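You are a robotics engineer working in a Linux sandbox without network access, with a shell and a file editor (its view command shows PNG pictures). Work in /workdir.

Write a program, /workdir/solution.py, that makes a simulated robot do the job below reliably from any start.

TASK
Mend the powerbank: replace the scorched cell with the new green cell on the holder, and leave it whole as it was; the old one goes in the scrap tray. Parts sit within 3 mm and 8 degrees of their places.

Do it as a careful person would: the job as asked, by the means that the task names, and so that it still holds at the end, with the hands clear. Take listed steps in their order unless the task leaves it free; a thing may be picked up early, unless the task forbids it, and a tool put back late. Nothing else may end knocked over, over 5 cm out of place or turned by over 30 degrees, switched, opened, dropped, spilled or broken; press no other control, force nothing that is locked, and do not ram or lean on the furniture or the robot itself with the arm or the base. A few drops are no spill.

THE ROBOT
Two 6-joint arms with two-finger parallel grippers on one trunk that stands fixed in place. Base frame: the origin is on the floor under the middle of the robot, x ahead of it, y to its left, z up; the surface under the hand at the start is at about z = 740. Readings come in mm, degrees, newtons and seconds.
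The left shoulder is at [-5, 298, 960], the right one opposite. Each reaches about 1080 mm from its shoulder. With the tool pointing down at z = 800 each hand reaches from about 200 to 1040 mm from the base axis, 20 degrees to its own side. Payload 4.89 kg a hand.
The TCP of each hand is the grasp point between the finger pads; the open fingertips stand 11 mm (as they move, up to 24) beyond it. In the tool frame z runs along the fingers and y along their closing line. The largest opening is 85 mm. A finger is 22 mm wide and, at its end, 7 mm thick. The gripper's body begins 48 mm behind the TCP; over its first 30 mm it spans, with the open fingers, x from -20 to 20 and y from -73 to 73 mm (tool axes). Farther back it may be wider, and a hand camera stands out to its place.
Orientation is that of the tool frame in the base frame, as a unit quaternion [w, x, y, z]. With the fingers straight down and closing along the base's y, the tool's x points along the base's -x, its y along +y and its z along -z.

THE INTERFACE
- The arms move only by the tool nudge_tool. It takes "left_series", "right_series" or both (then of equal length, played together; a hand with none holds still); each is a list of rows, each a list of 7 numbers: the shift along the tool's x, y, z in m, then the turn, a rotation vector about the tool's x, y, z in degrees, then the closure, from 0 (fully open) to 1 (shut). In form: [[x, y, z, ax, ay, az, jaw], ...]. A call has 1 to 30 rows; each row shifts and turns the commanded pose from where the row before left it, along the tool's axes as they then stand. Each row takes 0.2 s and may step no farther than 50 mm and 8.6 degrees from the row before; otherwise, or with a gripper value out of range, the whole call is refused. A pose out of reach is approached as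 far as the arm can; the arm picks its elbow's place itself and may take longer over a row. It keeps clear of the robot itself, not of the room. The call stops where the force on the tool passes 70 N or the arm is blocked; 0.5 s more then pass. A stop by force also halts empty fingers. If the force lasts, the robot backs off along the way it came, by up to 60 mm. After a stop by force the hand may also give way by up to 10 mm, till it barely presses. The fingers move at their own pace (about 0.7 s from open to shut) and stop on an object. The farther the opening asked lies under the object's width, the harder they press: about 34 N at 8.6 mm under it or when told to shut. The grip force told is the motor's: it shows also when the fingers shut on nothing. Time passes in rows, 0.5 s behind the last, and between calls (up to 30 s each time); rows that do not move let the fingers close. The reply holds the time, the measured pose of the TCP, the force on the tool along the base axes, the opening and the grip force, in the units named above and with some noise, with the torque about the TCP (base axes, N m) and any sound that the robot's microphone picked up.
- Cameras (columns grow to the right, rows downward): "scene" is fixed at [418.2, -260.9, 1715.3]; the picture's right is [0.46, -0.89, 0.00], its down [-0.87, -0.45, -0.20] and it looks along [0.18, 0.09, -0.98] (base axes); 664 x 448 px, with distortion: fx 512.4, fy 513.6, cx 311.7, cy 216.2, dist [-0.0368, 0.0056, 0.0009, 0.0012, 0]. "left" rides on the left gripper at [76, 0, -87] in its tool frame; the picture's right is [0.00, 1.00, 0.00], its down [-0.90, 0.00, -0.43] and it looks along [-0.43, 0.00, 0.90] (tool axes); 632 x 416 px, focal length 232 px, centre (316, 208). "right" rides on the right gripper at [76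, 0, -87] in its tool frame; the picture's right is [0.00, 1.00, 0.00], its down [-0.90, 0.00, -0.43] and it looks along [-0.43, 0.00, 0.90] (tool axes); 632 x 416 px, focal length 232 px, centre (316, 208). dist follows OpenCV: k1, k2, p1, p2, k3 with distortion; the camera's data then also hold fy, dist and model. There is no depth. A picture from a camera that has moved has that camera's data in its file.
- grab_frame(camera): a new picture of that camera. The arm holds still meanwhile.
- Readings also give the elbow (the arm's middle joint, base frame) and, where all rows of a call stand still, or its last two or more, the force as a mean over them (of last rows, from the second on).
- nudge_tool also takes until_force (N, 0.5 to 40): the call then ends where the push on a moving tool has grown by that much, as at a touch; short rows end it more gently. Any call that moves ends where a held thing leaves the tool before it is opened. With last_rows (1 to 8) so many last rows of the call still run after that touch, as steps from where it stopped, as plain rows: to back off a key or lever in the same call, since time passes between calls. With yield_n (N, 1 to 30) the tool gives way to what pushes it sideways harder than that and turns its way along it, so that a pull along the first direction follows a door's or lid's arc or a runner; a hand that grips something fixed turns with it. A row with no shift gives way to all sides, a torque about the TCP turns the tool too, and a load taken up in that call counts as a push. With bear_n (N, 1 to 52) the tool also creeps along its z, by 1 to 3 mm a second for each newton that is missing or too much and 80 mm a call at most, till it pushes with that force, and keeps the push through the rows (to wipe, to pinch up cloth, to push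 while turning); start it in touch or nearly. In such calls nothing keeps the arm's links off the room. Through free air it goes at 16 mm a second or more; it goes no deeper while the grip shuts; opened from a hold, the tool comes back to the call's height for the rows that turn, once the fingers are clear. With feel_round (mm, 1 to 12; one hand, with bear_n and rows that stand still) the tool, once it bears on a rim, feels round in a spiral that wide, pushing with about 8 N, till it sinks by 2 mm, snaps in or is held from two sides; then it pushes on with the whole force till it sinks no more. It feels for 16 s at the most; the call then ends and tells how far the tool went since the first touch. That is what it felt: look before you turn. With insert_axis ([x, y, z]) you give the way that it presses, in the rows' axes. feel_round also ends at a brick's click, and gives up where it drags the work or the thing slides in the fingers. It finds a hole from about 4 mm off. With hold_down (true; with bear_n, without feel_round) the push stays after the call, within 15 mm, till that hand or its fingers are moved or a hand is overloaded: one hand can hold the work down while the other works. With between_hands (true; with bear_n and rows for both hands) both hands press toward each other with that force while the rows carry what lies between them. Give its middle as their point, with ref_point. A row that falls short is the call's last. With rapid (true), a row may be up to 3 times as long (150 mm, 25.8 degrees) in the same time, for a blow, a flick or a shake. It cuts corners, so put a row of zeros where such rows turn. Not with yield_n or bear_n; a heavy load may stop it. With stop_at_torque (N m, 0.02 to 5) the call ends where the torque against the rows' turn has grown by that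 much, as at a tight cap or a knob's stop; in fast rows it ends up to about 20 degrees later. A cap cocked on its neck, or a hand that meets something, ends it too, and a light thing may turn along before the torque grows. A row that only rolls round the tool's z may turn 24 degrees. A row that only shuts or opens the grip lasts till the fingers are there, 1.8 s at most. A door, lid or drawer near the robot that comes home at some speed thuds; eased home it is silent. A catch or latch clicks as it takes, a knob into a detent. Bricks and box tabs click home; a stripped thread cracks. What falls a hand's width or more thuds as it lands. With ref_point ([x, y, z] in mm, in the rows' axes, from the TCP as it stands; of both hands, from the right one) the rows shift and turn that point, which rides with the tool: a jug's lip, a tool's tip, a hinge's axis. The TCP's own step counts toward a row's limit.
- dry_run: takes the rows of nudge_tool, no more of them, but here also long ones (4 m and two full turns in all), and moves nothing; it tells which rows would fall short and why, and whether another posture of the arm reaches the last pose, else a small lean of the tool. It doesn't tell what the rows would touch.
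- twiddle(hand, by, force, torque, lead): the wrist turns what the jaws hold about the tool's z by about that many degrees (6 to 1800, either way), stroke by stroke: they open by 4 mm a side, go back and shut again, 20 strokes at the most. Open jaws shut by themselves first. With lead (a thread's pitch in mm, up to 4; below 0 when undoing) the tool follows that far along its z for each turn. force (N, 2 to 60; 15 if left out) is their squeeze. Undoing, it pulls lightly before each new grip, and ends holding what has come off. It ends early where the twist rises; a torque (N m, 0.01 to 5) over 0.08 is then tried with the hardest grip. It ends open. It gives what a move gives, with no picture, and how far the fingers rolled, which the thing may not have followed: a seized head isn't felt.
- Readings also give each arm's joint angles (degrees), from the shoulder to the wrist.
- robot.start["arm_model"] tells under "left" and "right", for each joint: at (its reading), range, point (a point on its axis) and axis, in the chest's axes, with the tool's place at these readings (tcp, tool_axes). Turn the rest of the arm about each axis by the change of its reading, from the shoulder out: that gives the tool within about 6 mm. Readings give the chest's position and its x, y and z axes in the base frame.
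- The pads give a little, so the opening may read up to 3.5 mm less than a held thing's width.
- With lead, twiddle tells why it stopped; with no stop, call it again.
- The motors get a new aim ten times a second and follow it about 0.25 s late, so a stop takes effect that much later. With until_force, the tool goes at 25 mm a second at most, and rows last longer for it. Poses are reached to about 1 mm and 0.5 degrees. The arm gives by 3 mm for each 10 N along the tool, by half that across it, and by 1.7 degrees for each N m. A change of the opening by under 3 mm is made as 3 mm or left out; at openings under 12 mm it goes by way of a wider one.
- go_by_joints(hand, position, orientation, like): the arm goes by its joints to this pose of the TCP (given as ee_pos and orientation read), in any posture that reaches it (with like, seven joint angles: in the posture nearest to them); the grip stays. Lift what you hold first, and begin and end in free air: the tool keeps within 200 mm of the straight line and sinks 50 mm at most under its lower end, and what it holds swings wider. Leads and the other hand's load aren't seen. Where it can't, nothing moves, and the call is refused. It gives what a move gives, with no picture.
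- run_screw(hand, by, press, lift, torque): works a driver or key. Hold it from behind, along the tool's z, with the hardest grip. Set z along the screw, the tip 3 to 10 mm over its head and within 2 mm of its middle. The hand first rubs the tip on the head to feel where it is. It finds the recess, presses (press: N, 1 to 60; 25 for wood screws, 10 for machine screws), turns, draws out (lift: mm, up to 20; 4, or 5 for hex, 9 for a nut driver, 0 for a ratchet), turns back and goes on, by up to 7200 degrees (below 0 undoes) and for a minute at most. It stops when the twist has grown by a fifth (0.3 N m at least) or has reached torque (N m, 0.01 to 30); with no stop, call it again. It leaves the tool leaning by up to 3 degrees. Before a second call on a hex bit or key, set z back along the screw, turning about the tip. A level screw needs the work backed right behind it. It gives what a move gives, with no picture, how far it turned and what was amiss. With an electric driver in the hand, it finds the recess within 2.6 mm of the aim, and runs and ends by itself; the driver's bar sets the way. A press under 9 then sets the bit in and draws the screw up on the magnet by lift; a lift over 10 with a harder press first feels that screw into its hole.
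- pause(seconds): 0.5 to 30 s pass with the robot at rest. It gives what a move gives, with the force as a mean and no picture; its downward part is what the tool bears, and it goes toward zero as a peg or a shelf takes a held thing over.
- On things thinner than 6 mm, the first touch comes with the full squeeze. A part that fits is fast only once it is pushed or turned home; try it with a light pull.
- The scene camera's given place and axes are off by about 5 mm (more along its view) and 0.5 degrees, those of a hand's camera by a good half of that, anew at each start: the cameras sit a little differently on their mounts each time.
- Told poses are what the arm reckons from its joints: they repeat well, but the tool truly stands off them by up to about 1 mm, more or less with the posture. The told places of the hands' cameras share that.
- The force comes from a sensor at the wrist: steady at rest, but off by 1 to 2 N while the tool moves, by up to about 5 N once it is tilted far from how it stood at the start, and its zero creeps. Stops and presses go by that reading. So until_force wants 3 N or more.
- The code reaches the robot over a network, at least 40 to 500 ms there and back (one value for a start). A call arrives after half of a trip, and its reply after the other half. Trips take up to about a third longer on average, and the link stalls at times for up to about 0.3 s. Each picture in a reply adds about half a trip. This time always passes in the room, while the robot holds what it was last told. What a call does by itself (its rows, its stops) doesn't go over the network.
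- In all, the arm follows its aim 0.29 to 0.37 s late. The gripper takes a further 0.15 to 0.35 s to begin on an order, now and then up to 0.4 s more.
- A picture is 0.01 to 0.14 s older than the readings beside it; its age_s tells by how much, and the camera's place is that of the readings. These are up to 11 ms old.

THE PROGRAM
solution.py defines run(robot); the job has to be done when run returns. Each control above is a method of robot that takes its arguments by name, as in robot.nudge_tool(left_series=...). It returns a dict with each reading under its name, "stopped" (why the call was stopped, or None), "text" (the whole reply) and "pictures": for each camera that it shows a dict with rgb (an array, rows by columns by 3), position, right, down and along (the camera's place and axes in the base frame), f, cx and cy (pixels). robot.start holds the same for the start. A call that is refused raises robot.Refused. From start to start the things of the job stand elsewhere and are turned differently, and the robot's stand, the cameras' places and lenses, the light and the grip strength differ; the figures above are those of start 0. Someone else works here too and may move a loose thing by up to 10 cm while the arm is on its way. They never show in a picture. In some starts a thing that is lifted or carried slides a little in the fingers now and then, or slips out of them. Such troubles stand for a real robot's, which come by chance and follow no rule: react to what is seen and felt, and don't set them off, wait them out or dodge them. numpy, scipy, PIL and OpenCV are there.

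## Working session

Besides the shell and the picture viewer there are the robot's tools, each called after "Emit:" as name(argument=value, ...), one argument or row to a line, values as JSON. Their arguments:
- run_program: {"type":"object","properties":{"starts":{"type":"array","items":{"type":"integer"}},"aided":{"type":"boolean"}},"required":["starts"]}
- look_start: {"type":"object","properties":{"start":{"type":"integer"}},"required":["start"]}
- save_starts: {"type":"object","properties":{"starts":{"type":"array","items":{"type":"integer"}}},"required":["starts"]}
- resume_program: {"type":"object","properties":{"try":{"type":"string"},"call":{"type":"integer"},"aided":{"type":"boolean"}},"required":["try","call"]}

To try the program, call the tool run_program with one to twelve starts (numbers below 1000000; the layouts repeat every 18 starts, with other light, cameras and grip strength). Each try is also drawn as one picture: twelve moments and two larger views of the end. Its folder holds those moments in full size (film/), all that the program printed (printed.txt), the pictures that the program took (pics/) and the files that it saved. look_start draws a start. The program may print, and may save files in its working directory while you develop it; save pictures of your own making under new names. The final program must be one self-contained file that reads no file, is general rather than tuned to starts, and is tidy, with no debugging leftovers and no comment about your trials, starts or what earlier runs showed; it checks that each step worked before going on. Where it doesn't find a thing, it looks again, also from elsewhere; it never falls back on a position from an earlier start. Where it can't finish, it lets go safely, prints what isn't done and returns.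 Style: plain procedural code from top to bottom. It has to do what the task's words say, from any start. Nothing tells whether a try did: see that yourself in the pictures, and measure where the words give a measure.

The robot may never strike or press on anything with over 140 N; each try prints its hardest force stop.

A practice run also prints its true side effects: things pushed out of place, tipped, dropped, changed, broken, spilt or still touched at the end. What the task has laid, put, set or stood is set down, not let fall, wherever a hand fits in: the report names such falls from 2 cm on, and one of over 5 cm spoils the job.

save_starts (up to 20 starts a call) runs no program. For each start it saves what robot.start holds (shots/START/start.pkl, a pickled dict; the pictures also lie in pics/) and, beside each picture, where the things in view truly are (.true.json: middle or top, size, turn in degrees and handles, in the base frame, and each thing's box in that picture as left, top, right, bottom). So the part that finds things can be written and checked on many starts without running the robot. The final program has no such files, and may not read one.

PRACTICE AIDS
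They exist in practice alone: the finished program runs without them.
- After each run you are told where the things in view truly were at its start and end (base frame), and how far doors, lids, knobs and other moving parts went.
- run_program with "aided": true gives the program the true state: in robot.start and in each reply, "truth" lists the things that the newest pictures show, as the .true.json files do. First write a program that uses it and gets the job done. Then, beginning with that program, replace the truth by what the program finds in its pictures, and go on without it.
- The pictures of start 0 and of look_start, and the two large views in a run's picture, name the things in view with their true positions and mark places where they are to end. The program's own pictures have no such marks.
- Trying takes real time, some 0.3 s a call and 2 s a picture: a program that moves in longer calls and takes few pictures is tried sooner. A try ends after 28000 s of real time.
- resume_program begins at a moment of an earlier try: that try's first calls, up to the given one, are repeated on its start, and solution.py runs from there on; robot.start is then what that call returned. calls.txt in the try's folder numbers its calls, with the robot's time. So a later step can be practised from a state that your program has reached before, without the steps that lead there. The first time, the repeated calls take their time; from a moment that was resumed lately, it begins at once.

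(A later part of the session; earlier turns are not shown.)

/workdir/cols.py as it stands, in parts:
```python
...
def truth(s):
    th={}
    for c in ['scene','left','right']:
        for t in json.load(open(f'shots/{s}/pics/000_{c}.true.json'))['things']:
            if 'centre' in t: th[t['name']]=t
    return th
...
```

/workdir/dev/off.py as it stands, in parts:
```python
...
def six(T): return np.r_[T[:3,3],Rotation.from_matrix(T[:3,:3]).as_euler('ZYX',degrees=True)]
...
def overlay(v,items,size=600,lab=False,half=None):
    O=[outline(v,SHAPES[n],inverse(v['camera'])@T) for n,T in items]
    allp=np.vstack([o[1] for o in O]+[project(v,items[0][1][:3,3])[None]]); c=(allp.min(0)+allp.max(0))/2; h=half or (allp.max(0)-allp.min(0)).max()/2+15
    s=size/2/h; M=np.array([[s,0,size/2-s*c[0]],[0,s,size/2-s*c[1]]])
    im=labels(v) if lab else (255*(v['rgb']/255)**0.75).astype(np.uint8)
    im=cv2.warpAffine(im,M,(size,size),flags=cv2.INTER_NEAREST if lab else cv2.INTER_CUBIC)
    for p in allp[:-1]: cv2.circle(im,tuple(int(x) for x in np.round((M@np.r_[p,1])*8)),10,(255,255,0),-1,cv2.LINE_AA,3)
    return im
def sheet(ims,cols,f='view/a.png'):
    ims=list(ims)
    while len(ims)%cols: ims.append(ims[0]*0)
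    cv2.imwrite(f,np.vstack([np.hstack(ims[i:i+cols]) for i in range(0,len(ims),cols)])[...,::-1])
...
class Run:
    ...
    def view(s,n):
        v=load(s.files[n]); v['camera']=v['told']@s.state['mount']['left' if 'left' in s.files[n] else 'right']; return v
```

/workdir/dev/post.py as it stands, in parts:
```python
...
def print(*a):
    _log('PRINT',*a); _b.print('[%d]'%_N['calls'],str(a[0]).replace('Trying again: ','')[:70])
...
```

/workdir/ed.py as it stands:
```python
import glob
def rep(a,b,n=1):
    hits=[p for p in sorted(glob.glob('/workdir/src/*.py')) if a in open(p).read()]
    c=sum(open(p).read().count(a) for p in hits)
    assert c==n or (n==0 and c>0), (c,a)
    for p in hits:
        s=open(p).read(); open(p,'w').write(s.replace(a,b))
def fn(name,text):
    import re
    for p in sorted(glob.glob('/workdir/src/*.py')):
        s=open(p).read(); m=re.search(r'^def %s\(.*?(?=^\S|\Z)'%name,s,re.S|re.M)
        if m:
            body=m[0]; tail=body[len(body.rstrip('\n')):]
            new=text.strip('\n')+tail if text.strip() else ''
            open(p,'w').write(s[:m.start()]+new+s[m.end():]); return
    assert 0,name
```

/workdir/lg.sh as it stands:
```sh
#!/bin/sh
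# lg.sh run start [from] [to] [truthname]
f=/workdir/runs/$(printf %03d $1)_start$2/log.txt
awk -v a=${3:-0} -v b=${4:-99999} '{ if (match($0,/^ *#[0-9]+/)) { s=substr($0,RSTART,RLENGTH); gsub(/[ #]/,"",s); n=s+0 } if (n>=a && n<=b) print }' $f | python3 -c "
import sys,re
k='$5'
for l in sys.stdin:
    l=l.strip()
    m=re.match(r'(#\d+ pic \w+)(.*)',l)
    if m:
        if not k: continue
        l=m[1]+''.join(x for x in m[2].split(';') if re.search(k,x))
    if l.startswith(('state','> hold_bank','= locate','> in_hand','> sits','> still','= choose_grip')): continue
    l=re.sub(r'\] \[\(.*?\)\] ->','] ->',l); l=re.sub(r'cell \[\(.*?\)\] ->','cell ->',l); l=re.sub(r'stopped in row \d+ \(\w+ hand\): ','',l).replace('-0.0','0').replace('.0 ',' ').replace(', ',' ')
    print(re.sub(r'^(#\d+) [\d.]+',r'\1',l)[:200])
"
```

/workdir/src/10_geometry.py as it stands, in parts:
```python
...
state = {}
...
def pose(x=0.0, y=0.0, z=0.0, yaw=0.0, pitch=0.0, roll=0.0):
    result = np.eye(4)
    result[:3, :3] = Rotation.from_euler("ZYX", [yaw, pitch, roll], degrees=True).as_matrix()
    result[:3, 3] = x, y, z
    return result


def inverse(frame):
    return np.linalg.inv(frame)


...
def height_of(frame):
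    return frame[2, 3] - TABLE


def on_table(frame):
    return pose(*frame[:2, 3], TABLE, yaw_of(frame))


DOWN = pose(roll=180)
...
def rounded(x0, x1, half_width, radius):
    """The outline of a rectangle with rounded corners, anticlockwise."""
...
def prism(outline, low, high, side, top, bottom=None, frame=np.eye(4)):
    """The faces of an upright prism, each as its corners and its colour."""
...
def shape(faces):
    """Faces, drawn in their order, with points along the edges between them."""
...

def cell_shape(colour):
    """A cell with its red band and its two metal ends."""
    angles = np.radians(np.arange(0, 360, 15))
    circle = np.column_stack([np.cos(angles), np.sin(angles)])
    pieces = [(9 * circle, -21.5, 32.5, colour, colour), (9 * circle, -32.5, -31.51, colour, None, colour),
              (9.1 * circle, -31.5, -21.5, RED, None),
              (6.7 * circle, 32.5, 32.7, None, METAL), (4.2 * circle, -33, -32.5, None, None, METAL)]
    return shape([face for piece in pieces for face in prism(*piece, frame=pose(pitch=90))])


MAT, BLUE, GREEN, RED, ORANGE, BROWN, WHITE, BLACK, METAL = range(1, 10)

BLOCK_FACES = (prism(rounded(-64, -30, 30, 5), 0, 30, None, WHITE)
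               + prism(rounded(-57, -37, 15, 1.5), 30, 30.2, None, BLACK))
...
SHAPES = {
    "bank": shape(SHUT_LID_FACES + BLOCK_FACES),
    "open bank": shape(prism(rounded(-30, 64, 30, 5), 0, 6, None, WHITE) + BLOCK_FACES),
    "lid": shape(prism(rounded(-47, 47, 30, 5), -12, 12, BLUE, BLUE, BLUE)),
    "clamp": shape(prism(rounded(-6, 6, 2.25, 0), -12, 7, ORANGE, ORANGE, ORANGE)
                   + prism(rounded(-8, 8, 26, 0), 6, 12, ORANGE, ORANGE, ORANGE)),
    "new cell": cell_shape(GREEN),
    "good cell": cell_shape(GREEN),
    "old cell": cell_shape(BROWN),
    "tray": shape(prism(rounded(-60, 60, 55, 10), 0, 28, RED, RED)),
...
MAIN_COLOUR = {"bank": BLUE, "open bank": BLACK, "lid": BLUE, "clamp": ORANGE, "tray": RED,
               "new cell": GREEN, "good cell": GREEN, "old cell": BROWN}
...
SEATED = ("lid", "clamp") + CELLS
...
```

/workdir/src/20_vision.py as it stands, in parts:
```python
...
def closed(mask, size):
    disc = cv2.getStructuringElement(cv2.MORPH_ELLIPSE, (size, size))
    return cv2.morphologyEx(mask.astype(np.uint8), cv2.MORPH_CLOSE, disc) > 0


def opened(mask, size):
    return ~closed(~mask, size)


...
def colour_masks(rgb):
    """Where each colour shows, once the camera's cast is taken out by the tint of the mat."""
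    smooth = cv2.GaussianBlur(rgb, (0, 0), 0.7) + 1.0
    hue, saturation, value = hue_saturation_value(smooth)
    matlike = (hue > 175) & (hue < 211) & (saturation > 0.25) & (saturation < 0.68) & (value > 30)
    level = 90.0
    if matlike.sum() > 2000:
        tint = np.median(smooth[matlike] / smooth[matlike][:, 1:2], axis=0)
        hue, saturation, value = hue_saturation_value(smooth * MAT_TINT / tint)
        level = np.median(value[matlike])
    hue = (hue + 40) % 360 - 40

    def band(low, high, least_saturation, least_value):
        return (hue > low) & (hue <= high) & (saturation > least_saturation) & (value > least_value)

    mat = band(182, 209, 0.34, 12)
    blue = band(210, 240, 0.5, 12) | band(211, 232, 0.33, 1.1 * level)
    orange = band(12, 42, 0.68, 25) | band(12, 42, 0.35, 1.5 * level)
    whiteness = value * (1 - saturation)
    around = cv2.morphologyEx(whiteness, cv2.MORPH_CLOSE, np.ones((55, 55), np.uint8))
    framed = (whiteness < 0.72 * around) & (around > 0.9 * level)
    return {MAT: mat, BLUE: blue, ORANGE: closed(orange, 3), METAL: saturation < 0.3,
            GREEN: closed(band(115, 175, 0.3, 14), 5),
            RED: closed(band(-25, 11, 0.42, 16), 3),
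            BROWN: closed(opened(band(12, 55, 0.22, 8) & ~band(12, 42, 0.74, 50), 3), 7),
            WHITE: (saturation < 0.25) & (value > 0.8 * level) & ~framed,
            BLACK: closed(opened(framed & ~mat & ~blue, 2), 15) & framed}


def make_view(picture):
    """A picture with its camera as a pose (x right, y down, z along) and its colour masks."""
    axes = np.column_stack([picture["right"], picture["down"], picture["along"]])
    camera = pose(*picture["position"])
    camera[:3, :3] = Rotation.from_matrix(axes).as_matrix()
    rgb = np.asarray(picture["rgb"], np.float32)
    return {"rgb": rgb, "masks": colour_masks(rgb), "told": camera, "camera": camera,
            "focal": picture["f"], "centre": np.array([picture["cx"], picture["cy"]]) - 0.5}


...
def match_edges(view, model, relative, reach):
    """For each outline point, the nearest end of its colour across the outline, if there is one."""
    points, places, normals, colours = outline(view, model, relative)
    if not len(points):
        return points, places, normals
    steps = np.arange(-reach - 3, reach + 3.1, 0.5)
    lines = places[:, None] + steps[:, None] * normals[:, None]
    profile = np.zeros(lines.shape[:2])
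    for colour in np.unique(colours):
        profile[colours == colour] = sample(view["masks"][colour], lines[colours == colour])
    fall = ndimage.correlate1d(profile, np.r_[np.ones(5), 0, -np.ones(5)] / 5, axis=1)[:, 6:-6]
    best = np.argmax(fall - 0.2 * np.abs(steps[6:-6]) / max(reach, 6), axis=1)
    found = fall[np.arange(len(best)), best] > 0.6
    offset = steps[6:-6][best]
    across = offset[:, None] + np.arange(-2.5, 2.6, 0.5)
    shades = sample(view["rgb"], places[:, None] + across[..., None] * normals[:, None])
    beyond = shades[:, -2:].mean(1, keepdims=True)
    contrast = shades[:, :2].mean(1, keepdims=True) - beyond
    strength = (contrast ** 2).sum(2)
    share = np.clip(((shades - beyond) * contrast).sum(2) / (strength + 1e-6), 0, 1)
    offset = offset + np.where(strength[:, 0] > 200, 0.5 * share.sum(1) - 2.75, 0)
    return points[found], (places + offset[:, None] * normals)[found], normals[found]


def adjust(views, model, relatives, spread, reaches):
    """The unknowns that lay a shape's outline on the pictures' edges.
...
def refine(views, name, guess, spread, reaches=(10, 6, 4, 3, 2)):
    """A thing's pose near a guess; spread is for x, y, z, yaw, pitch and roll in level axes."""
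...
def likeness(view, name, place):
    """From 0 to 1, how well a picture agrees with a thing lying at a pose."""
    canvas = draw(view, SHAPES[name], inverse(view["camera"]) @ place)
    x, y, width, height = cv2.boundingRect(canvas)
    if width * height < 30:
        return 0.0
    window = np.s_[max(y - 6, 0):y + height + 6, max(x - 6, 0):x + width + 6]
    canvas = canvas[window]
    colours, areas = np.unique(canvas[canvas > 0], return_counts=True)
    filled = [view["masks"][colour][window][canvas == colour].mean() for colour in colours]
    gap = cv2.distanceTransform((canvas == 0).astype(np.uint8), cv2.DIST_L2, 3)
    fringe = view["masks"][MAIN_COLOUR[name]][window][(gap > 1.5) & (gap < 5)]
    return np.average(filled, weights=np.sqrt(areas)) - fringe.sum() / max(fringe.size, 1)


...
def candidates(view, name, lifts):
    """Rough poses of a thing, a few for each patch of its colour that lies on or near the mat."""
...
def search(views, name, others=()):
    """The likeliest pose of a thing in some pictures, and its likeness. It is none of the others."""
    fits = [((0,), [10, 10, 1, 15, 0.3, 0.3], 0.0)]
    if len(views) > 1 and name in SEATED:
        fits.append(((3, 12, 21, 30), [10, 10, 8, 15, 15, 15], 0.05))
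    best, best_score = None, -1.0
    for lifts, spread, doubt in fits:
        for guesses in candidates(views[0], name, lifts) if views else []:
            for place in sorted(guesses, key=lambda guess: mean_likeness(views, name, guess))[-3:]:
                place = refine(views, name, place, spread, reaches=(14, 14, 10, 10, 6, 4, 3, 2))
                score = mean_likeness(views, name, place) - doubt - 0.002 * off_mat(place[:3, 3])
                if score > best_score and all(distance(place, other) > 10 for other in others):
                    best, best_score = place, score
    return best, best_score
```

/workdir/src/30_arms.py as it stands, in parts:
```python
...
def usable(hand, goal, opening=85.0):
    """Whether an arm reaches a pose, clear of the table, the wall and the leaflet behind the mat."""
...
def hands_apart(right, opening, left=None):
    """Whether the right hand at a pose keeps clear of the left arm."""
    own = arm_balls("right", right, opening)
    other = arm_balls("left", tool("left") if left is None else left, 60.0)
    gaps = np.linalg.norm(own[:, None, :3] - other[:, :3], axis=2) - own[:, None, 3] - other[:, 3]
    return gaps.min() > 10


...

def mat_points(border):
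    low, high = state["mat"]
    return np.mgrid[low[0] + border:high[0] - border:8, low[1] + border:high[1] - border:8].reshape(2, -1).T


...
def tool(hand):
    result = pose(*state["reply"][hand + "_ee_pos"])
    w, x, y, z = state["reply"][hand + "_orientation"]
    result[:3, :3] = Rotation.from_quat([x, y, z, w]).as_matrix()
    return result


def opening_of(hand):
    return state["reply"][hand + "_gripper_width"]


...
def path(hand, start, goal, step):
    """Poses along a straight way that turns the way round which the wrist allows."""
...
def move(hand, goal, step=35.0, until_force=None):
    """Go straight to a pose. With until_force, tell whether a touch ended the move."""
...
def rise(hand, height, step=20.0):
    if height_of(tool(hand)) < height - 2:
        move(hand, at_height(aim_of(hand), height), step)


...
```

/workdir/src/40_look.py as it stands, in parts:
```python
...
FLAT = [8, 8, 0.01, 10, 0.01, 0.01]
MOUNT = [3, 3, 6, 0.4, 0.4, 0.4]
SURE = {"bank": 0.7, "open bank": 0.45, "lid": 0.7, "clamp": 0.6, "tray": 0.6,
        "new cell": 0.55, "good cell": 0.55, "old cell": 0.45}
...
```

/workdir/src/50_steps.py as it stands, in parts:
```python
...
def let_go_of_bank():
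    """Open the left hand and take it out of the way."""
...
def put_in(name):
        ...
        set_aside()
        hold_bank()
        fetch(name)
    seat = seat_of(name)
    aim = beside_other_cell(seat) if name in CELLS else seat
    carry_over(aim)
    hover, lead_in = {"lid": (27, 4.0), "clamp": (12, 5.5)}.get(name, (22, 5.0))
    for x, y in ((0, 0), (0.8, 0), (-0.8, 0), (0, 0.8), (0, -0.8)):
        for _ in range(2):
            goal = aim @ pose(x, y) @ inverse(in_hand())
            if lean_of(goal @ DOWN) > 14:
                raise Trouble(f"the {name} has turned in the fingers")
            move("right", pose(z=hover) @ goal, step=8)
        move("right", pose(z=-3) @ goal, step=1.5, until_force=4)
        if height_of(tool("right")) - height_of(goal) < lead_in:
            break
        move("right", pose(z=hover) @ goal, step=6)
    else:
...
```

```bash
cd /workdir && ./lg.sh 14 10 86 121 | grep -v '^#' | head -24; cat > t5.py <<'EOF'
exec(open('dev/off.py').read())
R=Run(14,10); T=pose(857,-55,740,-44); ims=[]
ns=[n for n in R.files if 88<n<102][-3:]; print(ns)
for n in ns: ims+=[overlay(R.view(n),[('open bank',T)],400)]
for n in ns: ims+=[overlay(R.view(n),[('open bank',T)],400,lab=True)]
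sheet(ims,3)
EOF
python3 t5.py
```

```text
= search [v85,v87] open bank [] -> [(751.5 61.4 739.6 -86.4 0 0),0.72]
= search [v89,v91] open bank [] -> [(937.7 -98.1 740.2 40.8 0 0),0.15]
= search [v93] open bank [] -> [(790.4 12.3 739.9 132.3 0 0),0.74]
= search [v95,v97] open bank [] -> [(775.7 38.2 740.2 126.1 0 0),0.71]
> make_room (775.7 38.2 740 126.1 0 0.0)
> shift_bank (775.7 38.2 740 126.1 0 0.0) (688.5 -52.5 740 -130 0 0.0)
~ refine open bank [v101] d (0.8 -3.8 0 -2.9 0 0.0) like 0.81
PRINT Trying again: the open bank is no longer where it was.
> empty_hand
> let_go_of_bank
> locate open bank
= search [v105,v107] open bank [] -> [(702 69.6 739.9 -130.9 0 0),0.77]
= search [v109,v111] open bank [] -> [(882.3 68.3 739.9 168.5 -0.1 0),0.65]
= search [v113] open bank [] -> [(789.2 11.1 740 134.2 0 0.0),0.73]
= search [v115,v117] open bank [] -> [(772.6 38.5 739.6 128 0 0.0),0.75]
> make_room (772.6 38.5 740 128 0 0.0)
> shift_bank (772.6 38.5 740 128 0 0.0) (688.5 -52.5 740 -130 0 0.0)
~ refine open bank [v121] d (-0.8 -3.8 0 -7.4 0 0) like 0.83
PRINT Trying again: the open bank is no longer where it was.
> empty_hand
[97, 99, 101]
```

View /workdir/view/a.png

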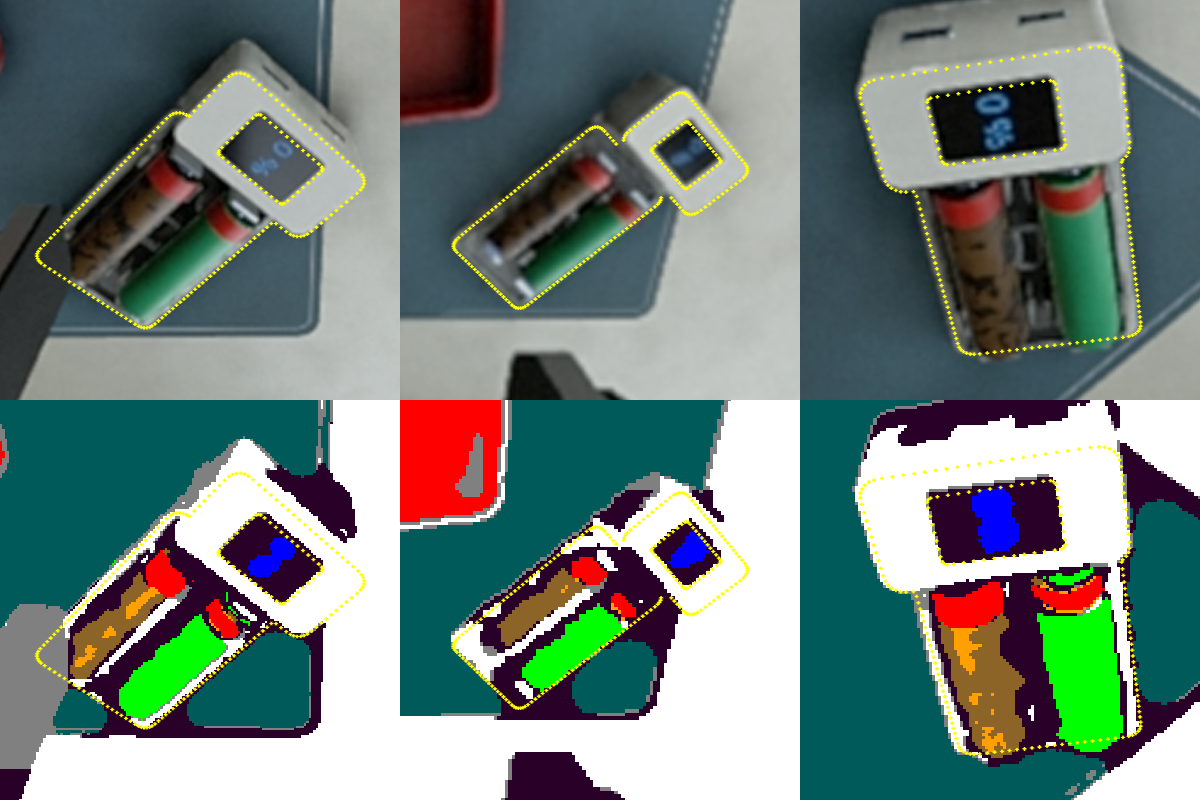

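```bash
cd /workdir && cat > bias.py <<'EOF'
exec(open('dev/off.py').read())
out={}
for d in [d for a in sys.argv[1:] for d in sorted(glob.glob('/workdir/runs/%03d_start*'%int(a)))]:
    L=open(d+'/log.txt').read().split('\n'); T=None
    for l in L:
        m=re.search(r'state mat.* bank\((.*?)\)',l)
        if m: B=pose(*map(float,m[1].split()))
        m=re.search(r'= in_hand -> \((.*?)\)',l)
        if m: H=pose(*map(float,m[1].split()))
        m=re.search(r'~ held (\w+)',l)
        if m: n=m[1]
        m=re.search(r'#\d+ \S+ r \((.*?)\).*snap',l)
        if m: out.setdefault(n,[]).append(six(inverse(B)@pose(*map(float,m[1].split()))@DOWN@H))
for n,v in out.items(): print(n,len(v),'mean',np.mean(v,0),'sd',np.std(v,0))
EOF
python3 bias.py 12 13 14
python3 - <<'EOF'
from ed import *
fn('cell_shape','''
def cell_faces(colour, frame=np.eye(4)):
    """A cell with its red band and its two metal ends."""
    angles = np.radians(np.arange(0, 360, 15))
    circle = np.column_stack([np.cos(angles), np.sin(angles)])
    pieces = [(9 * circle, -21.5, 32.5, colour, colour), (9 * circle, -32.5, -31.51, colour, None, colour),
              (9.1 * circle, -31.5, -21.5, RED, None),
              (6.7 * circle, 32.5, 32.7, None, METAL), (4.2 * circle, -33, -32.5, None, None, METAL)]
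    return [face for piece in pieces for face in prism(*piece, frame=frame @ pose(pitch=90))]
''')
rep('WHITE, BLACK, METAL = range(1, 10)','WHITE, BLACK, METAL, SLEEVE, INSIDE = range(1, 12)')
rep('''    "open bank": shape(prism(rounded(-30, 64, 30, 5), 0, 6, None, WHITE) + BLOCK_FACES),''','''    "open bank": shape(prism(rounded(-30, 64, 30, 5), 0, 6, None, WHITE)
                       + prism(rounded(-26, 60, 26, 0), 0, 6, None, INSIDE)
                       + cell_faces(SLEEVE, pose(17, -14, 11.5)) + cell_faces(SLEEVE, pose(17, 14, 11.5))
                       + BLOCK_FACES),''')
rep('cell_shape(GREEN)','shape(cell_faces(GREEN))',2)
rep('cell_shape(BROWN)','shape(cell_faces(BROWN))')
s=open('src/20_vision.py').read(); a=s.index('    return {MAT: mat'); b=s.index('def make_view')
s=s[:a]+'''    green = closed(band(115, 175, 0.3, 14), 5)
    brown = closed(opened(band(12, 55, 0.22, 8) & ~band(12, 42, 0.74, 50), 3), 7)
    white = (saturation < 0.25) & (value > 0.8 * level) & ~framed
    return {MAT: mat, BLUE: blue, GREEN: green, BROWN: brown, WHITE: white, ORANGE: closed(orange, 3),
            RED: closed(band(-25, 11, 0.42, 16), 3),
            BLACK: closed(opened(framed & ~mat & ~blue, 2), 15) & framed,
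            METAL: saturation < 0.3, SLEEVE: green | brown, INSIDE: ~mat & ~white}


'''+s[b:]; open('src/20_vision.py','w').write(s)
rep('''    gap = cv2.distanceTransform((canvas == 0).astype(np.uint8), cv2.DIST_L2, 3)
    fringe = view["masks"][MAIN_COLOUR[name]][window][(gap > 1.5) & (gap < 5)]
    return np.average(filled, weights=np.sqrt(areas)) - fringe.sum() / max(fringe.size, 1)''','''    gap = cv2.distanceTransform((canvas == 0).astype(np.uint8), cv2.DIST_L2, 3)
    fringe = view["masks"][MAIN_COLOUR[name]][window][(gap > 1.5) & (gap < 5)]
    overflow = fringe.mean() if fringe.size and MAIN_COLOUR[name] != BLACK else 0.0
    return np.average(filled, weights=np.sqrt(areas)) - overflow''')
rep('''        for guesses in candidates(views[0], name, lifts) if views else []:
''','''        for guesses in candidates(views[0], name, lifts) + last_seen if views else []:
''')
rep('''    best, best_score = None, -1.0
''','''    last_seen = [[state["places"][name]]] if name in state["places"] and name not in SEATED else []
    best, best_score = None, -1.0
''')
rep('"open bank": 0.45','"open bank": 0.55')
fn('travel','''
def clear_way(start, goal):
    """The stops on a way for the right hand that keeps clear of the left arm, or None."""
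    def clear(a, b):
        return all(hands_apart(between, opening) for between in path("right", a, b, 25)[1:])

    opening = max(opening_of("right"), 85 * (1 - state["jaw"]["right"]))
    if clear(start, goal):
        return [goal]
    if not hands_apart(goal, opening):
        return None
    points = mat_points(20, 40)
    lengths = sum(np.linalg.norm(points - end[:2, 3], axis=1) for end in (start, goal))
    for point in points[np.argsort(lengths)]:
        for end in (start, goal):
            stop = pose(*(point - end[:2, 3])) @ end
            if usable("right", stop) and clear(start, stop) and clear(stop, goal):
                return [stop, goal]
    return None


def travel(goal):
    """Take the right hand over the things on the table, and round the left arm, to a pose."""
    rise("right", min(height_of(goal), 75))
    stops = clear_way(tool("right"), goal) if state["holding"] else [goal]
    if not stops:
        let_go_of_bank()
    for stop in stops or [goal]:
        move("right", stop, step=25 if state["load"] else 40)
''')
fn('mat_points','''
def mat_points(border, step=8):
    low, high = state["mat"] + [[border], [-border]]
    return np.mgrid[low[0]:high[0]:step, low[1]:high[1]:step].reshape(2, -1).T
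''')
EOF
cat > t5.py <<'EOF'
exec(open('dev/off.py').read())
R=Run(14,10); state['places']={}
for ns in [(85,87),(93,),(95,97),(105,107),(109,111)]:
    t=time.time(); T,s=search([R.view(n) for n in ns],'open bank'); print(ns,six(T)[[0,1,3]],round(s,2),round(time.time()-t,1))
for r,k in [(14,9),(14,11),(14,13),(13,5),(13,6),(12,2)]:
    R=Run(r,k); o=[]
    for i,l in enumerate(R.lines):
        m=re.search(r'state mat.* bank\((.*?)\)',l)
        if m: B=pose(*map(float,m[1].split()))
        m=re.search(r'> sits \[v(\d+),v(\d+)\] (clamp|old|new)',l)
        if m:
            V=[R.view(int(m[j])) for j in (1,2)]; T=refine(V[:1],'open bank',B,FLAT); o.append('%s %.2f %.2f'%(six(inverse(B)@T)[[0,1,3]].round(1),*[likeness(v,'open bank',T) for v in V]))
    print(k,*o)
EOF
python3 t5.py
```

```text
clamp 12 mean [17.02  0.47 14.54 -0.    0.02  0.13] sd [0.28 0.37 0.41 0.16 0.17 0.16]
lid 12 mean [17.34  0.3  17.72  0.06  0.14  0.06] sd [0.4  0.27 0.2  0.16 0.15 0.16]
(85, 87) [855.83 -55.08 -44.64] 0.87 0.9
(93,) [856.29 -53.53 -42.82] 0.73 0.6
(95, 97) [855.12 -54.88 -44.64] 0.78 0.7
(105, 107) [855.84 -54.79 -44.47] 0.86 0.7
(109, 111) [973.08  45.82 -19.45] 0.27 0.2
9 [ 0.1  0.  -0. ] 0.72 0.80 [-0.1  0.1  0. ] 0.79 0.89 [0.6 0.1 0.1] 0.80 0.89 [0.3 0.  0.1] 0.73 0.78
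11 [-0.2  0.1  0. ] 0.82 0.81 [ 0.2 -0.1  0. ] 0.80 0.89 [0.  0.1 0.2] 0.84 0.90 [0.6 0.1 0.2] 0.81 0.80
13 [0.4 0.4 0.2] 0.75 0.79 [0.5 0.2 0.2] 0.80 0.88 [0.6 0.4 0.2] 0.84 0.89 [0.4 0.6 0.2] 0.74 0.80
5 [-0.  -0.1  0.1] 0.80 0.82 [ 0.  -0.1 -0. ] 0.76 0.90 [ 0.1 -0.1 -0.1] 0.83 0.90 [ 0.3 -0.3 -0.1] 0.80 0.80
6 [ 0.6 -0.1  0.1] 0.77 0.80 [ 1.  -0.4  0.1] 0.82 0.86 [ 0.7 -0.4  0.2] 0.85 0.87 [ 0.9 -0.3  0.2] 0.76 0.78
2 [ 0.5 -0.   0.1] 0.79 0.79 [ 0.5 -0.5 -0.1] 0.84 0.87 [-0.2 -0.  -0.1] 0.85 0.87 [ 0.4 -0.4 -0.2] 0.78 0.77
```

```bash
cd /workdir && cat > bias2.py <<'EOF'
exec(open('dev/off.py').read())
res=[]
for r,k in [(13,5),(13,6),(13,7),(13,8),(14,9),(14,11),(14,12),(14,13)]:
    R=Run(r,k); txt='\n'.join(R.lines)
    cal=[int(n) for n in re.findall(r'~ refine bank \[v(\d+)\]',txt)[:4]]
    two=[int(n) for n in re.findall(r'~ refine bank \[v(\d+),v(\d+)\]',txt)[0]]
    V=[R.view(n) for n in cal]; B=on_table(R.truth[cal[0]]['pb']); seen=[inverse(v['told'])@B for v in V]
    f=adjust(V,SHAPES['bank'],lambda v:[inverse(pose(*v[:6]))@x@pose(v[6],v[7],0,v[8]) for x in seen],MOUNT+[8,8,5],(16,10,6,4,3,2,2))
    R.state['mount']['right']=pose(*f[:6])
    B=refine([R.view(n) for n in two],'bank',on_table(R.truth[two[0]]['pb']),FLAT)
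    ys=[]
    for m in re.finditer(r' r \((.*?)\) F (\[.*?\]).*snap',txt):
        ys.append((inverse(B)@pose(*map(float,m[1].split()))@pose(z=-14))[1,3])
    res.append(np.mean(ys))
print(np.array(res),np.mean(res).round(2),np.std(res).round(2))
EOF
python3 bias2.py; cp src/20_vision.py /tmp/20.bak; python3 - <<'EOF'
from ed import *
s=open('src/20_vision.py').read(); a=s.index('    across = offset[:, None]'); b=s.index('    return points[found]')
body=s[a:b]
s=s[:a]+'    for _ in range(2):\n'+''.join('    '+l+'\n' for l in body.rstrip('\n').split('\n'))+s[b:]
open('src/20_vision.py','w').write(s)
EOF
python3 bias2.py
```

```text
[ 0.84  0.5  -0.56  0.27 -0.41  0.79  0.5   1.11] 0.38 0.56
[ 0.77  0.44 -0.52  0.32 -0.41  0.72  0.51  1.  ] 0.35 0.51
```

```bash
cd /workdir && ls && wc -l src/* && cat build.sh && cat src/10_geometry.py src/30_arms.py
```

```text
bias.py
bias2.py
build.sh
cols.py
dev
ed.py
lg.sh
mont.py
ortho.py
pics
runs
shots
sm.py
solution.py
src
start0
summ.py
t1.py
t2.py
t3.py
t4.py
t5.py
t6.py
t7.py
view
  155 src/10_geometry.py
  245 src/20_vision.py
  246 src/30_arms.py
  149 src/40_look.py
  553 src/50_steps.py
 1348 total
#!/bin/sh
cd /workdir; cat src/*.py > solution.py
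[ "$1" = final ] || cat dev/post.py $1 >> solution.py
python3 -c "import solution" && wc -l solution.py
"""Mend the powerbank.

The left hand holds the bank by its display block. The right hand takes off the lid and
the cell clamp, lays the scorched cell in the scrap tray, puts the new cell in with its
red end to the display, and presses the clamp and the lid home again.

Lengths are in mm and angles in degrees. A pose is a 4 x 4 matrix. The bank's own x runs
from the display to the far end of the lid; a cell's x runs away from its red end.
"""
import cv2
import numpy as np
from scipy import ndimage
from scipy.spatial.transform import Rotation

TABLE = 740.0

state = {}


class Trouble(Exception):
    """A step did not work out."""


# ---------------------------------------------------------------- poses

def pose(x=0.0, y=0.0, z=0.0, yaw=0.0, pitch=0.0, roll=0.0):
    result = np.eye(4)
    result[:3, :3] = Rotation.from_euler("ZYX", [yaw, pitch, roll], degrees=True).as_matrix()
    result[:3, 3] = x, y, z
    return result


def inverse(frame):
    return np.linalg.inv(frame)


def apply(frame, points):
    return np.asarray(points, float) @ frame[:3, :3].T + frame[:3, 3]


def wrap(angle):
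    return (angle + 180.0) % 360.0 - 180.0


def yaw_of(frame):
    return np.degrees(np.arctan2(frame[1, 0], frame[0, 0]))


def lean_of(frame):
    """The angle between a frame's z and the vertical."""
    return np.degrees(np.arccos(np.clip(frame[2, 2], -1, 1)))


def distance(a, b):
    return np.linalg.norm(a[:3, 3] - b[:3, 3])


def turn_between(a, b):
    return Rotation.from_matrix(a[:3, :3].T @ b[:3, :3]).as_rotvec(degrees=True)


def at_height(frame, height):
    return pose(z=TABLE + height - frame[2, 3]) @ frame


def height_of(frame):
    return frame[2, 3] - TABLE


def on_table(frame):
    return pose(*frame[:2, 3], TABLE, yaw_of(frame))


DOWN = pose(roll=180)


# ---------------------------------------------------------------- shapes

def rounded(x0, x1, half_width, radius):
    """The outline of a rectangle with rounded corners, anticlockwise."""
    y = half_width - radius
    corners = [(x1 - radius, y), (x0 + radius, y), (x0 + radius, -y), (x1 - radius, -y)]
    arc = np.radians([0, 30, 60, 90] if radius else [0])
    return [(cx + radius * np.cos(a + i * np.pi / 2), cy + radius * np.sin(a + i * np.pi / 2))
            for i, (cx, cy) in enumerate(corners) for a in arc]


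def prism(outline, low, high, side, top, bottom=None, frame=np.eye(4)):
    """The faces of an upright prism, each as its corners and its colour."""
    under = apply(frame, [(x, y, low) for x, y in outline])
    over = apply(frame, [(x, y, high) for x, y in outline])
    walls = [(np.array([under[i - 1], under[i], over[i], over[i - 1]]), side)
             for i in range(len(outline))]
    return walls + [(over, top), (under[::-1], bottom)]


def shape(faces):
    """Faces, drawn in their order, with points along the edges between them."""
    normals = np.array([np.cross(c[1] - c[0], c[2] - c[1]) for c, _ in faces])
    owner = {(tuple(c[i - 1]), tuple(c[i])): k for k, (c, _) in enumerate(faces) for i in range(len(c))}
    points, tangents, inner, outer = [], [], [], []
    for (a, b), k in owner.items():
        edge = np.subtract(b, a)
        count = int(np.ceil(np.linalg.norm(edge) / 2.5)) if faces[k][1] else 0
        for i in range(count):
            points.append(a + edge * (i + 0.5) / count)
            tangents.append(edge / np.linalg.norm(edge))
            inner.append(k)
            outer.append(owner[b, a])
    return {"corners": np.vstack([c for c, _ in faces]),
            "starts": np.cumsum([0] + [len(c) for c, _ in faces]),
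            "colours": np.array([colour or 0 for _, colour in faces]), "normals": normals,
            "points": np.array(points), "tangents": np.array(tangents),
            "inner": np.array(inner), "outer": np.array(outer)}


def cell_faces(colour, frame=np.eye(4)):
    """A cell with its red band and its two metal ends."""
    angles = np.radians(np.arange(0, 360, 15))
    circle = np.column_stack([np.cos(angles), np.sin(angles)])
    pieces = [(9 * circle, -21.5, 32.5, colour, colour), (9 * circle, -32.5, -31.51, colour, None, colour),
              (9.1 * circle, -31.5, -21.5, RED, None),
              (6.7 * circle, 32.5, 32.7, None, METAL), (4.2 * circle, -33, -32.5, None, None, METAL)]
    return [face for piece in pieces for face in prism(*piece, frame=frame @ pose(pitch=90))]


MAT, BLUE, GREEN, RED, ORANGE, BROWN, WHITE, BLACK, METAL, SLEEVE, INSIDE = range(1, 12)

BLOCK_FACES = (prism(rounded(-64, -30, 30, 5), 0, 30, None, WHITE)
               + prism(rounded(-57, -37, 15, 1.5), 30, 30.2, None, BLACK))
SHUT_LID_FACES = [(corners, colour if corners[:, 0].max() > -26 else None)
                  for corners, colour in prism(rounded(-30, 64, 30, 5), 6, 30, BLUE, BLUE)]
SHAPES = {
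    "bank": shape(SHUT_LID_FACES + BLOCK_FACES),
    "open bank": shape(prism(rounded(-30, 64, 30, 5), 0, 6, None, WHITE)
                       + prism(rounded(-26, 60, 26, 0), 0, 6, None, INSIDE)
                       + cell_faces(SLEEVE, pose(17, -14, 11.5)) + cell_faces(SLEEVE, pose(17, 14, 11.5))
                       + BLOCK_FACES),
    "lid": shape(prism(rounded(-47, 47, 30, 5), -12, 12, BLUE, BLUE, BLUE)),
    "clamp": shape(prism(rounded(-6, 6, 2.25, 0), -12, 7, ORANGE, ORANGE, ORANGE)
                   + prism(rounded(-8, 8, 26, 0), 6, 12, ORANGE, ORANGE, ORANGE)),
    "new cell": shape(cell_faces(GREEN)),
    "good cell": shape(cell_faces(GREEN)),
    "old cell": shape(cell_faces(BROWN)),
    "tray": shape(prism(rounded(-60, 60, 55, 10), 0, 28, RED, RED)),
}
MAIN_COLOUR = {"bank": BLUE, "open bank": BLACK, "lid": BLUE, "clamp": ORANGE, "tray": RED,
               "new cell": GREEN, "good cell": GREEN, "old cell": BROWN}
CELLS = ("new cell", "good cell", "old cell")
SEATED = ("lid", "clamp") + CELLS

# The ways in which each thing can lie on the table.
RESTS = {"bank": [pose()], "open bank": [pose()], "tray": [pose()], "lid": [pose(z=12)],
         "clamp": [pose(z=12), pose(z=10.9, roll=-37), pose(z=8, pitch=90), pose(z=12, roll=180)],
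         **{name: [pose(z=9)] for name in CELLS}}


# ---------------------------------------------------------------- room for the arms

GRID_STEP = 2.5
GRID_CORNER = np.array([100.0, -900.0])
GRID = GRID_CORNER + GRID_STEP * np.stack(np.mgrid[:440, :560], axis=-1)
THINGS_TOP = 31.0
LEAFLET_TOP, LEAFLET_SLOPE = 270.0, 0.5
WALL_GAP = 88.0

# Balls (x, y, z, radius in the tool's frame) round the gripper's body and its camera.
BODY_BALLS = [(0, 0, -90, 41), (0, 0, -160, 44), (-42, 0, -98, 26), (81, 0, -98, 22)]


def off_mat(points):
    """How far points lie outside the mat; 0 on it."""
    low, high = state["mat"]
    flat = np.asarray(points)[..., :2]
    return np.maximum(np.maximum(low - flat, flat - high).max(-1), 0)


def fingertip(opening):
    """How far the fingertips stand beyond the TCP."""
    return 24 - 57 * (1 - np.sqrt(1 - (opening / 114 - 0.105) ** 2))


def wrist(hand, goal):
    """For a tool pose: the arm's bearing, its last joint's turn, and the centres of its wrist joints."""
    side = 1 if hand == "left" else -1
    centre = apply(goal, [0, 0, -242])
    x, y, _ = centre - state["shoulder"][hand]
    bearing = np.arctan2(y, x) + side * np.arcsin(min(133 / np.hypot(x, y), 1))
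    across = np.array([-np.sin(bearing), np.cos(bearing), 0])
    link = np.cross(across, goal[:3, 2])
    link /= np.linalg.norm(link)
    twist = np.arctan2(link @ goal[:3, 1], link @ goal[:3, 0])
    joints = centre + np.array([0 * link, 100 * link, 100 * link + side * 127 * across])
    return np.degrees(bearing), np.degrees(twist), joints


def hand_balls(goal, opening):
    """Balls that fill a gripper at a tool pose."""
    tip = fingertip(opening)
    finger = [(6, opening / 2 + 4, tip - 6, 6), (-6, opening / 2 + 4, tip - 6, 6),
              (0, opening / 2 + 6, tip - 28, 12), (0, 0.3 * opening + 25, -48, 22)]
    balls = np.array(finger + [(x, -y, z, r) for x, y, z, r in finger] + BODY_BALLS, float)
    return np.column_stack([apply(goal, balls[:, :3]), balls[:, 3]])


def arm_balls(hand, goal, opening):
    joints = wrist(hand, goal)[2]
    return np.vstack([hand_balls(goal, opening), np.column_stack([joints, np.full(3, 62)])])


def usable(hand, goal, opening=85.0):
    """Whether an arm reaches a pose, clear of the table, the wall and the leaflet behind the mat."""
    _, twist, joints = wrist(hand, goal)
    if abs(twist) > 166 or not 200 < np.linalg.norm(joints[2] - state["shoulder"][hand]) < 805:
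        return False
    x, y, z, radius = arm_balls(hand, goal, opening).T
    height = z - TABLE
    low, high = state["mat"]
    in_leaflet = (x + 1.12 * radius > high[0] + LEAFLET_SLOPE * height) & (height - radius < LEAFLET_TOP)
    in_leaflet &= (y - radius < high[1] + 110) & (goal[0, 3] < high[0] - 10)
    in_wall = y - radius < low[1] - WALL_GAP
    in_table = (height - radius < 8) & (radius > 20)
    return not (in_leaflet | in_wall | in_table).any()


def hands_apart(right, opening, left=None):
    """Whether the right hand at a pose keeps clear of the left arm."""
    own = arm_balls("right", right, opening)
    other = arm_balls("left", tool("left") if left is None else left, 60.0)
    gaps = np.linalg.norm(own[:, None, :3] - other[:, :3], axis=2) - own[:, None, 3] - other[:, 3]
    return gaps.min() > 10


def on_grid(view, mask):
    """A picture's mask laid out on the table."""
    points = np.dstack([GRID, np.full(GRID.shape[:2], TABLE)])
    return sample(mask, project(view, points)) > 0.5


def footprint(name, place):
    cells = (apply(place, SHAPES[name]["corners"])[:, :2] - GRID_CORNER) / GRID_STEP
    return hull_mask(GRID.shape[:2], cells[:, ::-1])


def free_room(name, place):
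    """For each place on the table, how far off the nearest thing is, leaving one thing out."""
    view = state["survey"]
    own = hull_mask(view["rgb"].shape[:2], project(view, apply(place, SHAPES[name]["corners"])))
    own = ndimage.binary_dilation(own, iterations=6)
    low, high = state["mat"]
    rim = ((GRID < low + 10) | (GRID > high - 10)).any(-1)
    free = closed(on_grid(view, view["masks"][MAT] | own) | (on_grid(view, view["masks"][WHITE]) & rim), 5)
    for other, there in state["places"].items():
        if other in SEATED and other != name and distance(there, state["bank"]) > 40:
            free &= ~footprint(other, there)
    if name != "bank":
        free &= ~footprint("bank", state["bank"])
    return ndimage.distance_transform_edt(free) * GRID_STEP


def thing_balls(name, place):
    points = apply(place, SHAPES[name]["points"][::12])
    return np.column_stack([points[:, :2], np.full(len(points), TABLE), np.full(len(points), 2.0)])


def margin(room, balls, shifts=np.zeros((1, 2))):
    """For each shift over the table, the least gap between some balls and the things that lie there."""
    over = np.maximum(balls[:, 2] - TABLE - THINGS_TOP, 0)
    low = over < balls[:, 3]
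    cells = (balls[low, :2] + shifts[:, None] - GRID_CORNER) / GRID_STEP
    gaps = sample(room, cells[..., ::-1]) - np.sqrt(balls[low, 3] ** 2 - over[low] ** 2)
    return gaps.min(1)


def mat_points(border, step=8):
    low, high = state["mat"] + [[border], [-border]]
    return np.mgrid[low[0]:high[0]:step, low[1]:high[1]:step].reshape(2, -1).T


# ---------------------------------------------------------------- moving

def tool(hand):
    result = pose(*state["reply"][hand + "_ee_pos"])
    w, x, y, z = state["reply"][hand + "_orientation"]
    result[:3, :3] = Rotation.from_quat([x, y, z, w]).as_matrix()
    return result


def opening_of(hand):
    return state["reply"][hand + "_gripper_width"]


def aim_of(hand):
    return state["aims"].get(hand, tool(hand))


def row_between(a, b):
    return np.append((inverse(a) @ b)[:3, 3] / 1000, turn_between(a, b))


def after_row(start, row):
    step = pose(*np.multiply(row[:3], 1000))
    step[:3, :3] = Rotation.from_rotvec(row[3:6], degrees=True).as_matrix()
    return start @ step


def nudge(hand, rows, **options):
    """Play rows, keep count of the arm's aim, and check that the load is still held.

    The arm sticks a little short of its aim or beyond it, so one reading corrects the count only in part.
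    """
    rows = [[float(value) for value in row] + [state["jaw"][hand]] for row in rows]
    aim = aim_of(hand)
    try:
        state["reply"] = state["robot"].nudge_tool(**{hand + "_series": rows}, **options)
    except state["robot"].Refused as refusal:
        raise Trouble(f"a move was refused: {refusal}") from refusal
    for row in rows:
        aim = after_row(aim, row)
    share = 1.0 if state["reply"]["stopped"] or distance(aim, tool(hand)) > 1.6 else 0.35
    state["aims"][hand] = after_row(aim, share * row_between(aim, tool(hand)))
    load = state["load"]
    if load and hand == "right":
        state["places"][load["name"]] = tool("right") @ load["pose"]
        if opening_of("right") < load["width"] - 5:
            state["load"] = None
            raise Trouble(f"the {load['name']} slipped out of the fingers")
    return state["reply"]["stopped"]


def set_opening(hand, opening):
    state["jaw"][hand] = float(np.clip(1 - opening / 85, 0, 1))
    nudge(hand, [np.zeros(6)])


def path(hand, start, goal, step):
    """Poses along a straight way that turns the way round which the wrist allows."""
    quarter = pose(yaw=90)
    swing = sum(wrist(hand, goal)[:2]) - sum(wrist(hand, start)[:2])
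    swing += wrap(yaw_of(goal @ quarter) - yaw_of(start @ quarter) - swing)
    lean = turn_between(start, pose(yaw=-swing) @ goal)
    count = int(max(distance(start, goal) / step, (abs(swing) + np.linalg.norm(lean)) / 8)) + 1
    poses = []
    for share in np.linspace(0, 1, count + 1):
        between = pose(*(start[:3, 3] * (1 - share) + goal[:3, 3] * share), swing * share)
        between[:3, :3] @= start[:3, :3] @ Rotation.from_rotvec(lean * share, degrees=True).as_matrix()
        poses.append(between)
    return poses


def move(hand, goal, step=35.0, until_force=None):
    """Go straight to a pose. With until_force, tell whether a touch ended the move."""
    poses = path(hand, aim_of(hand), goal, step)
    rows = [row_between(a, b) for a, b in zip(poses, poses[1:])]
    options = {"until_force": until_force} if until_force else {}
    for first in range(0, len(rows), 30):
        stopped = nudge(hand, rows[first:first + 30], **options)
        if stopped and "left the tool" in stopped:
            raise Trouble("the load is slipping from the fingers")
        if stopped and until_force:
            return True
        if stopped:
            raise Trouble(f"the {hand} arm was {stopped}")
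    if not until_force and distance(tool(hand), goal) > 8:
        raise Trouble(f"the {hand} arm fell short of its aim")
    return False


def rise(hand, height, step=20.0):
    if height_of(tool(hand)) < height - 2:
        move(hand, at_height(aim_of(hand), height), step)


def clear_way(start, goal):
    """The stops on a way for the right hand that keeps clear of the left arm, or None."""
    def clear(a, b):
        return all(hands_apart(between, opening) for between in path("right", a, b, 25)[1:])

    opening = max(opening_of("right"), 85 * (1 - state["jaw"]["right"]))
    if clear(start, goal):
        return [goal]
    if not hands_apart(goal, opening):
        return None
    points = mat_points(20, 40)
    lengths = sum(np.linalg.norm(points - end[:2, 3], axis=1) for end in (start, goal))
    for point in points[np.argsort(lengths)]:
        for end in (start, goal):
            stop = pose(*(point - end[:2, 3])) @ end
            if usable("right", stop) and clear(start, stop) and clear(stop, goal):
                return [stop, goal]
    return None


def travel(goal):
    """Take the right hand over the things on the table, and round the left arm, to a pose."""
    rise("right", min(height_of(goal), 75))
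    stops = clear_way(tool("right"), goal) if state["holding"] else [goal]
    if not stops:
        let_go_of_bank()
    for stop in stops or [goal]:
        move("right", stop, step=25 if state["load"] else 40)
```

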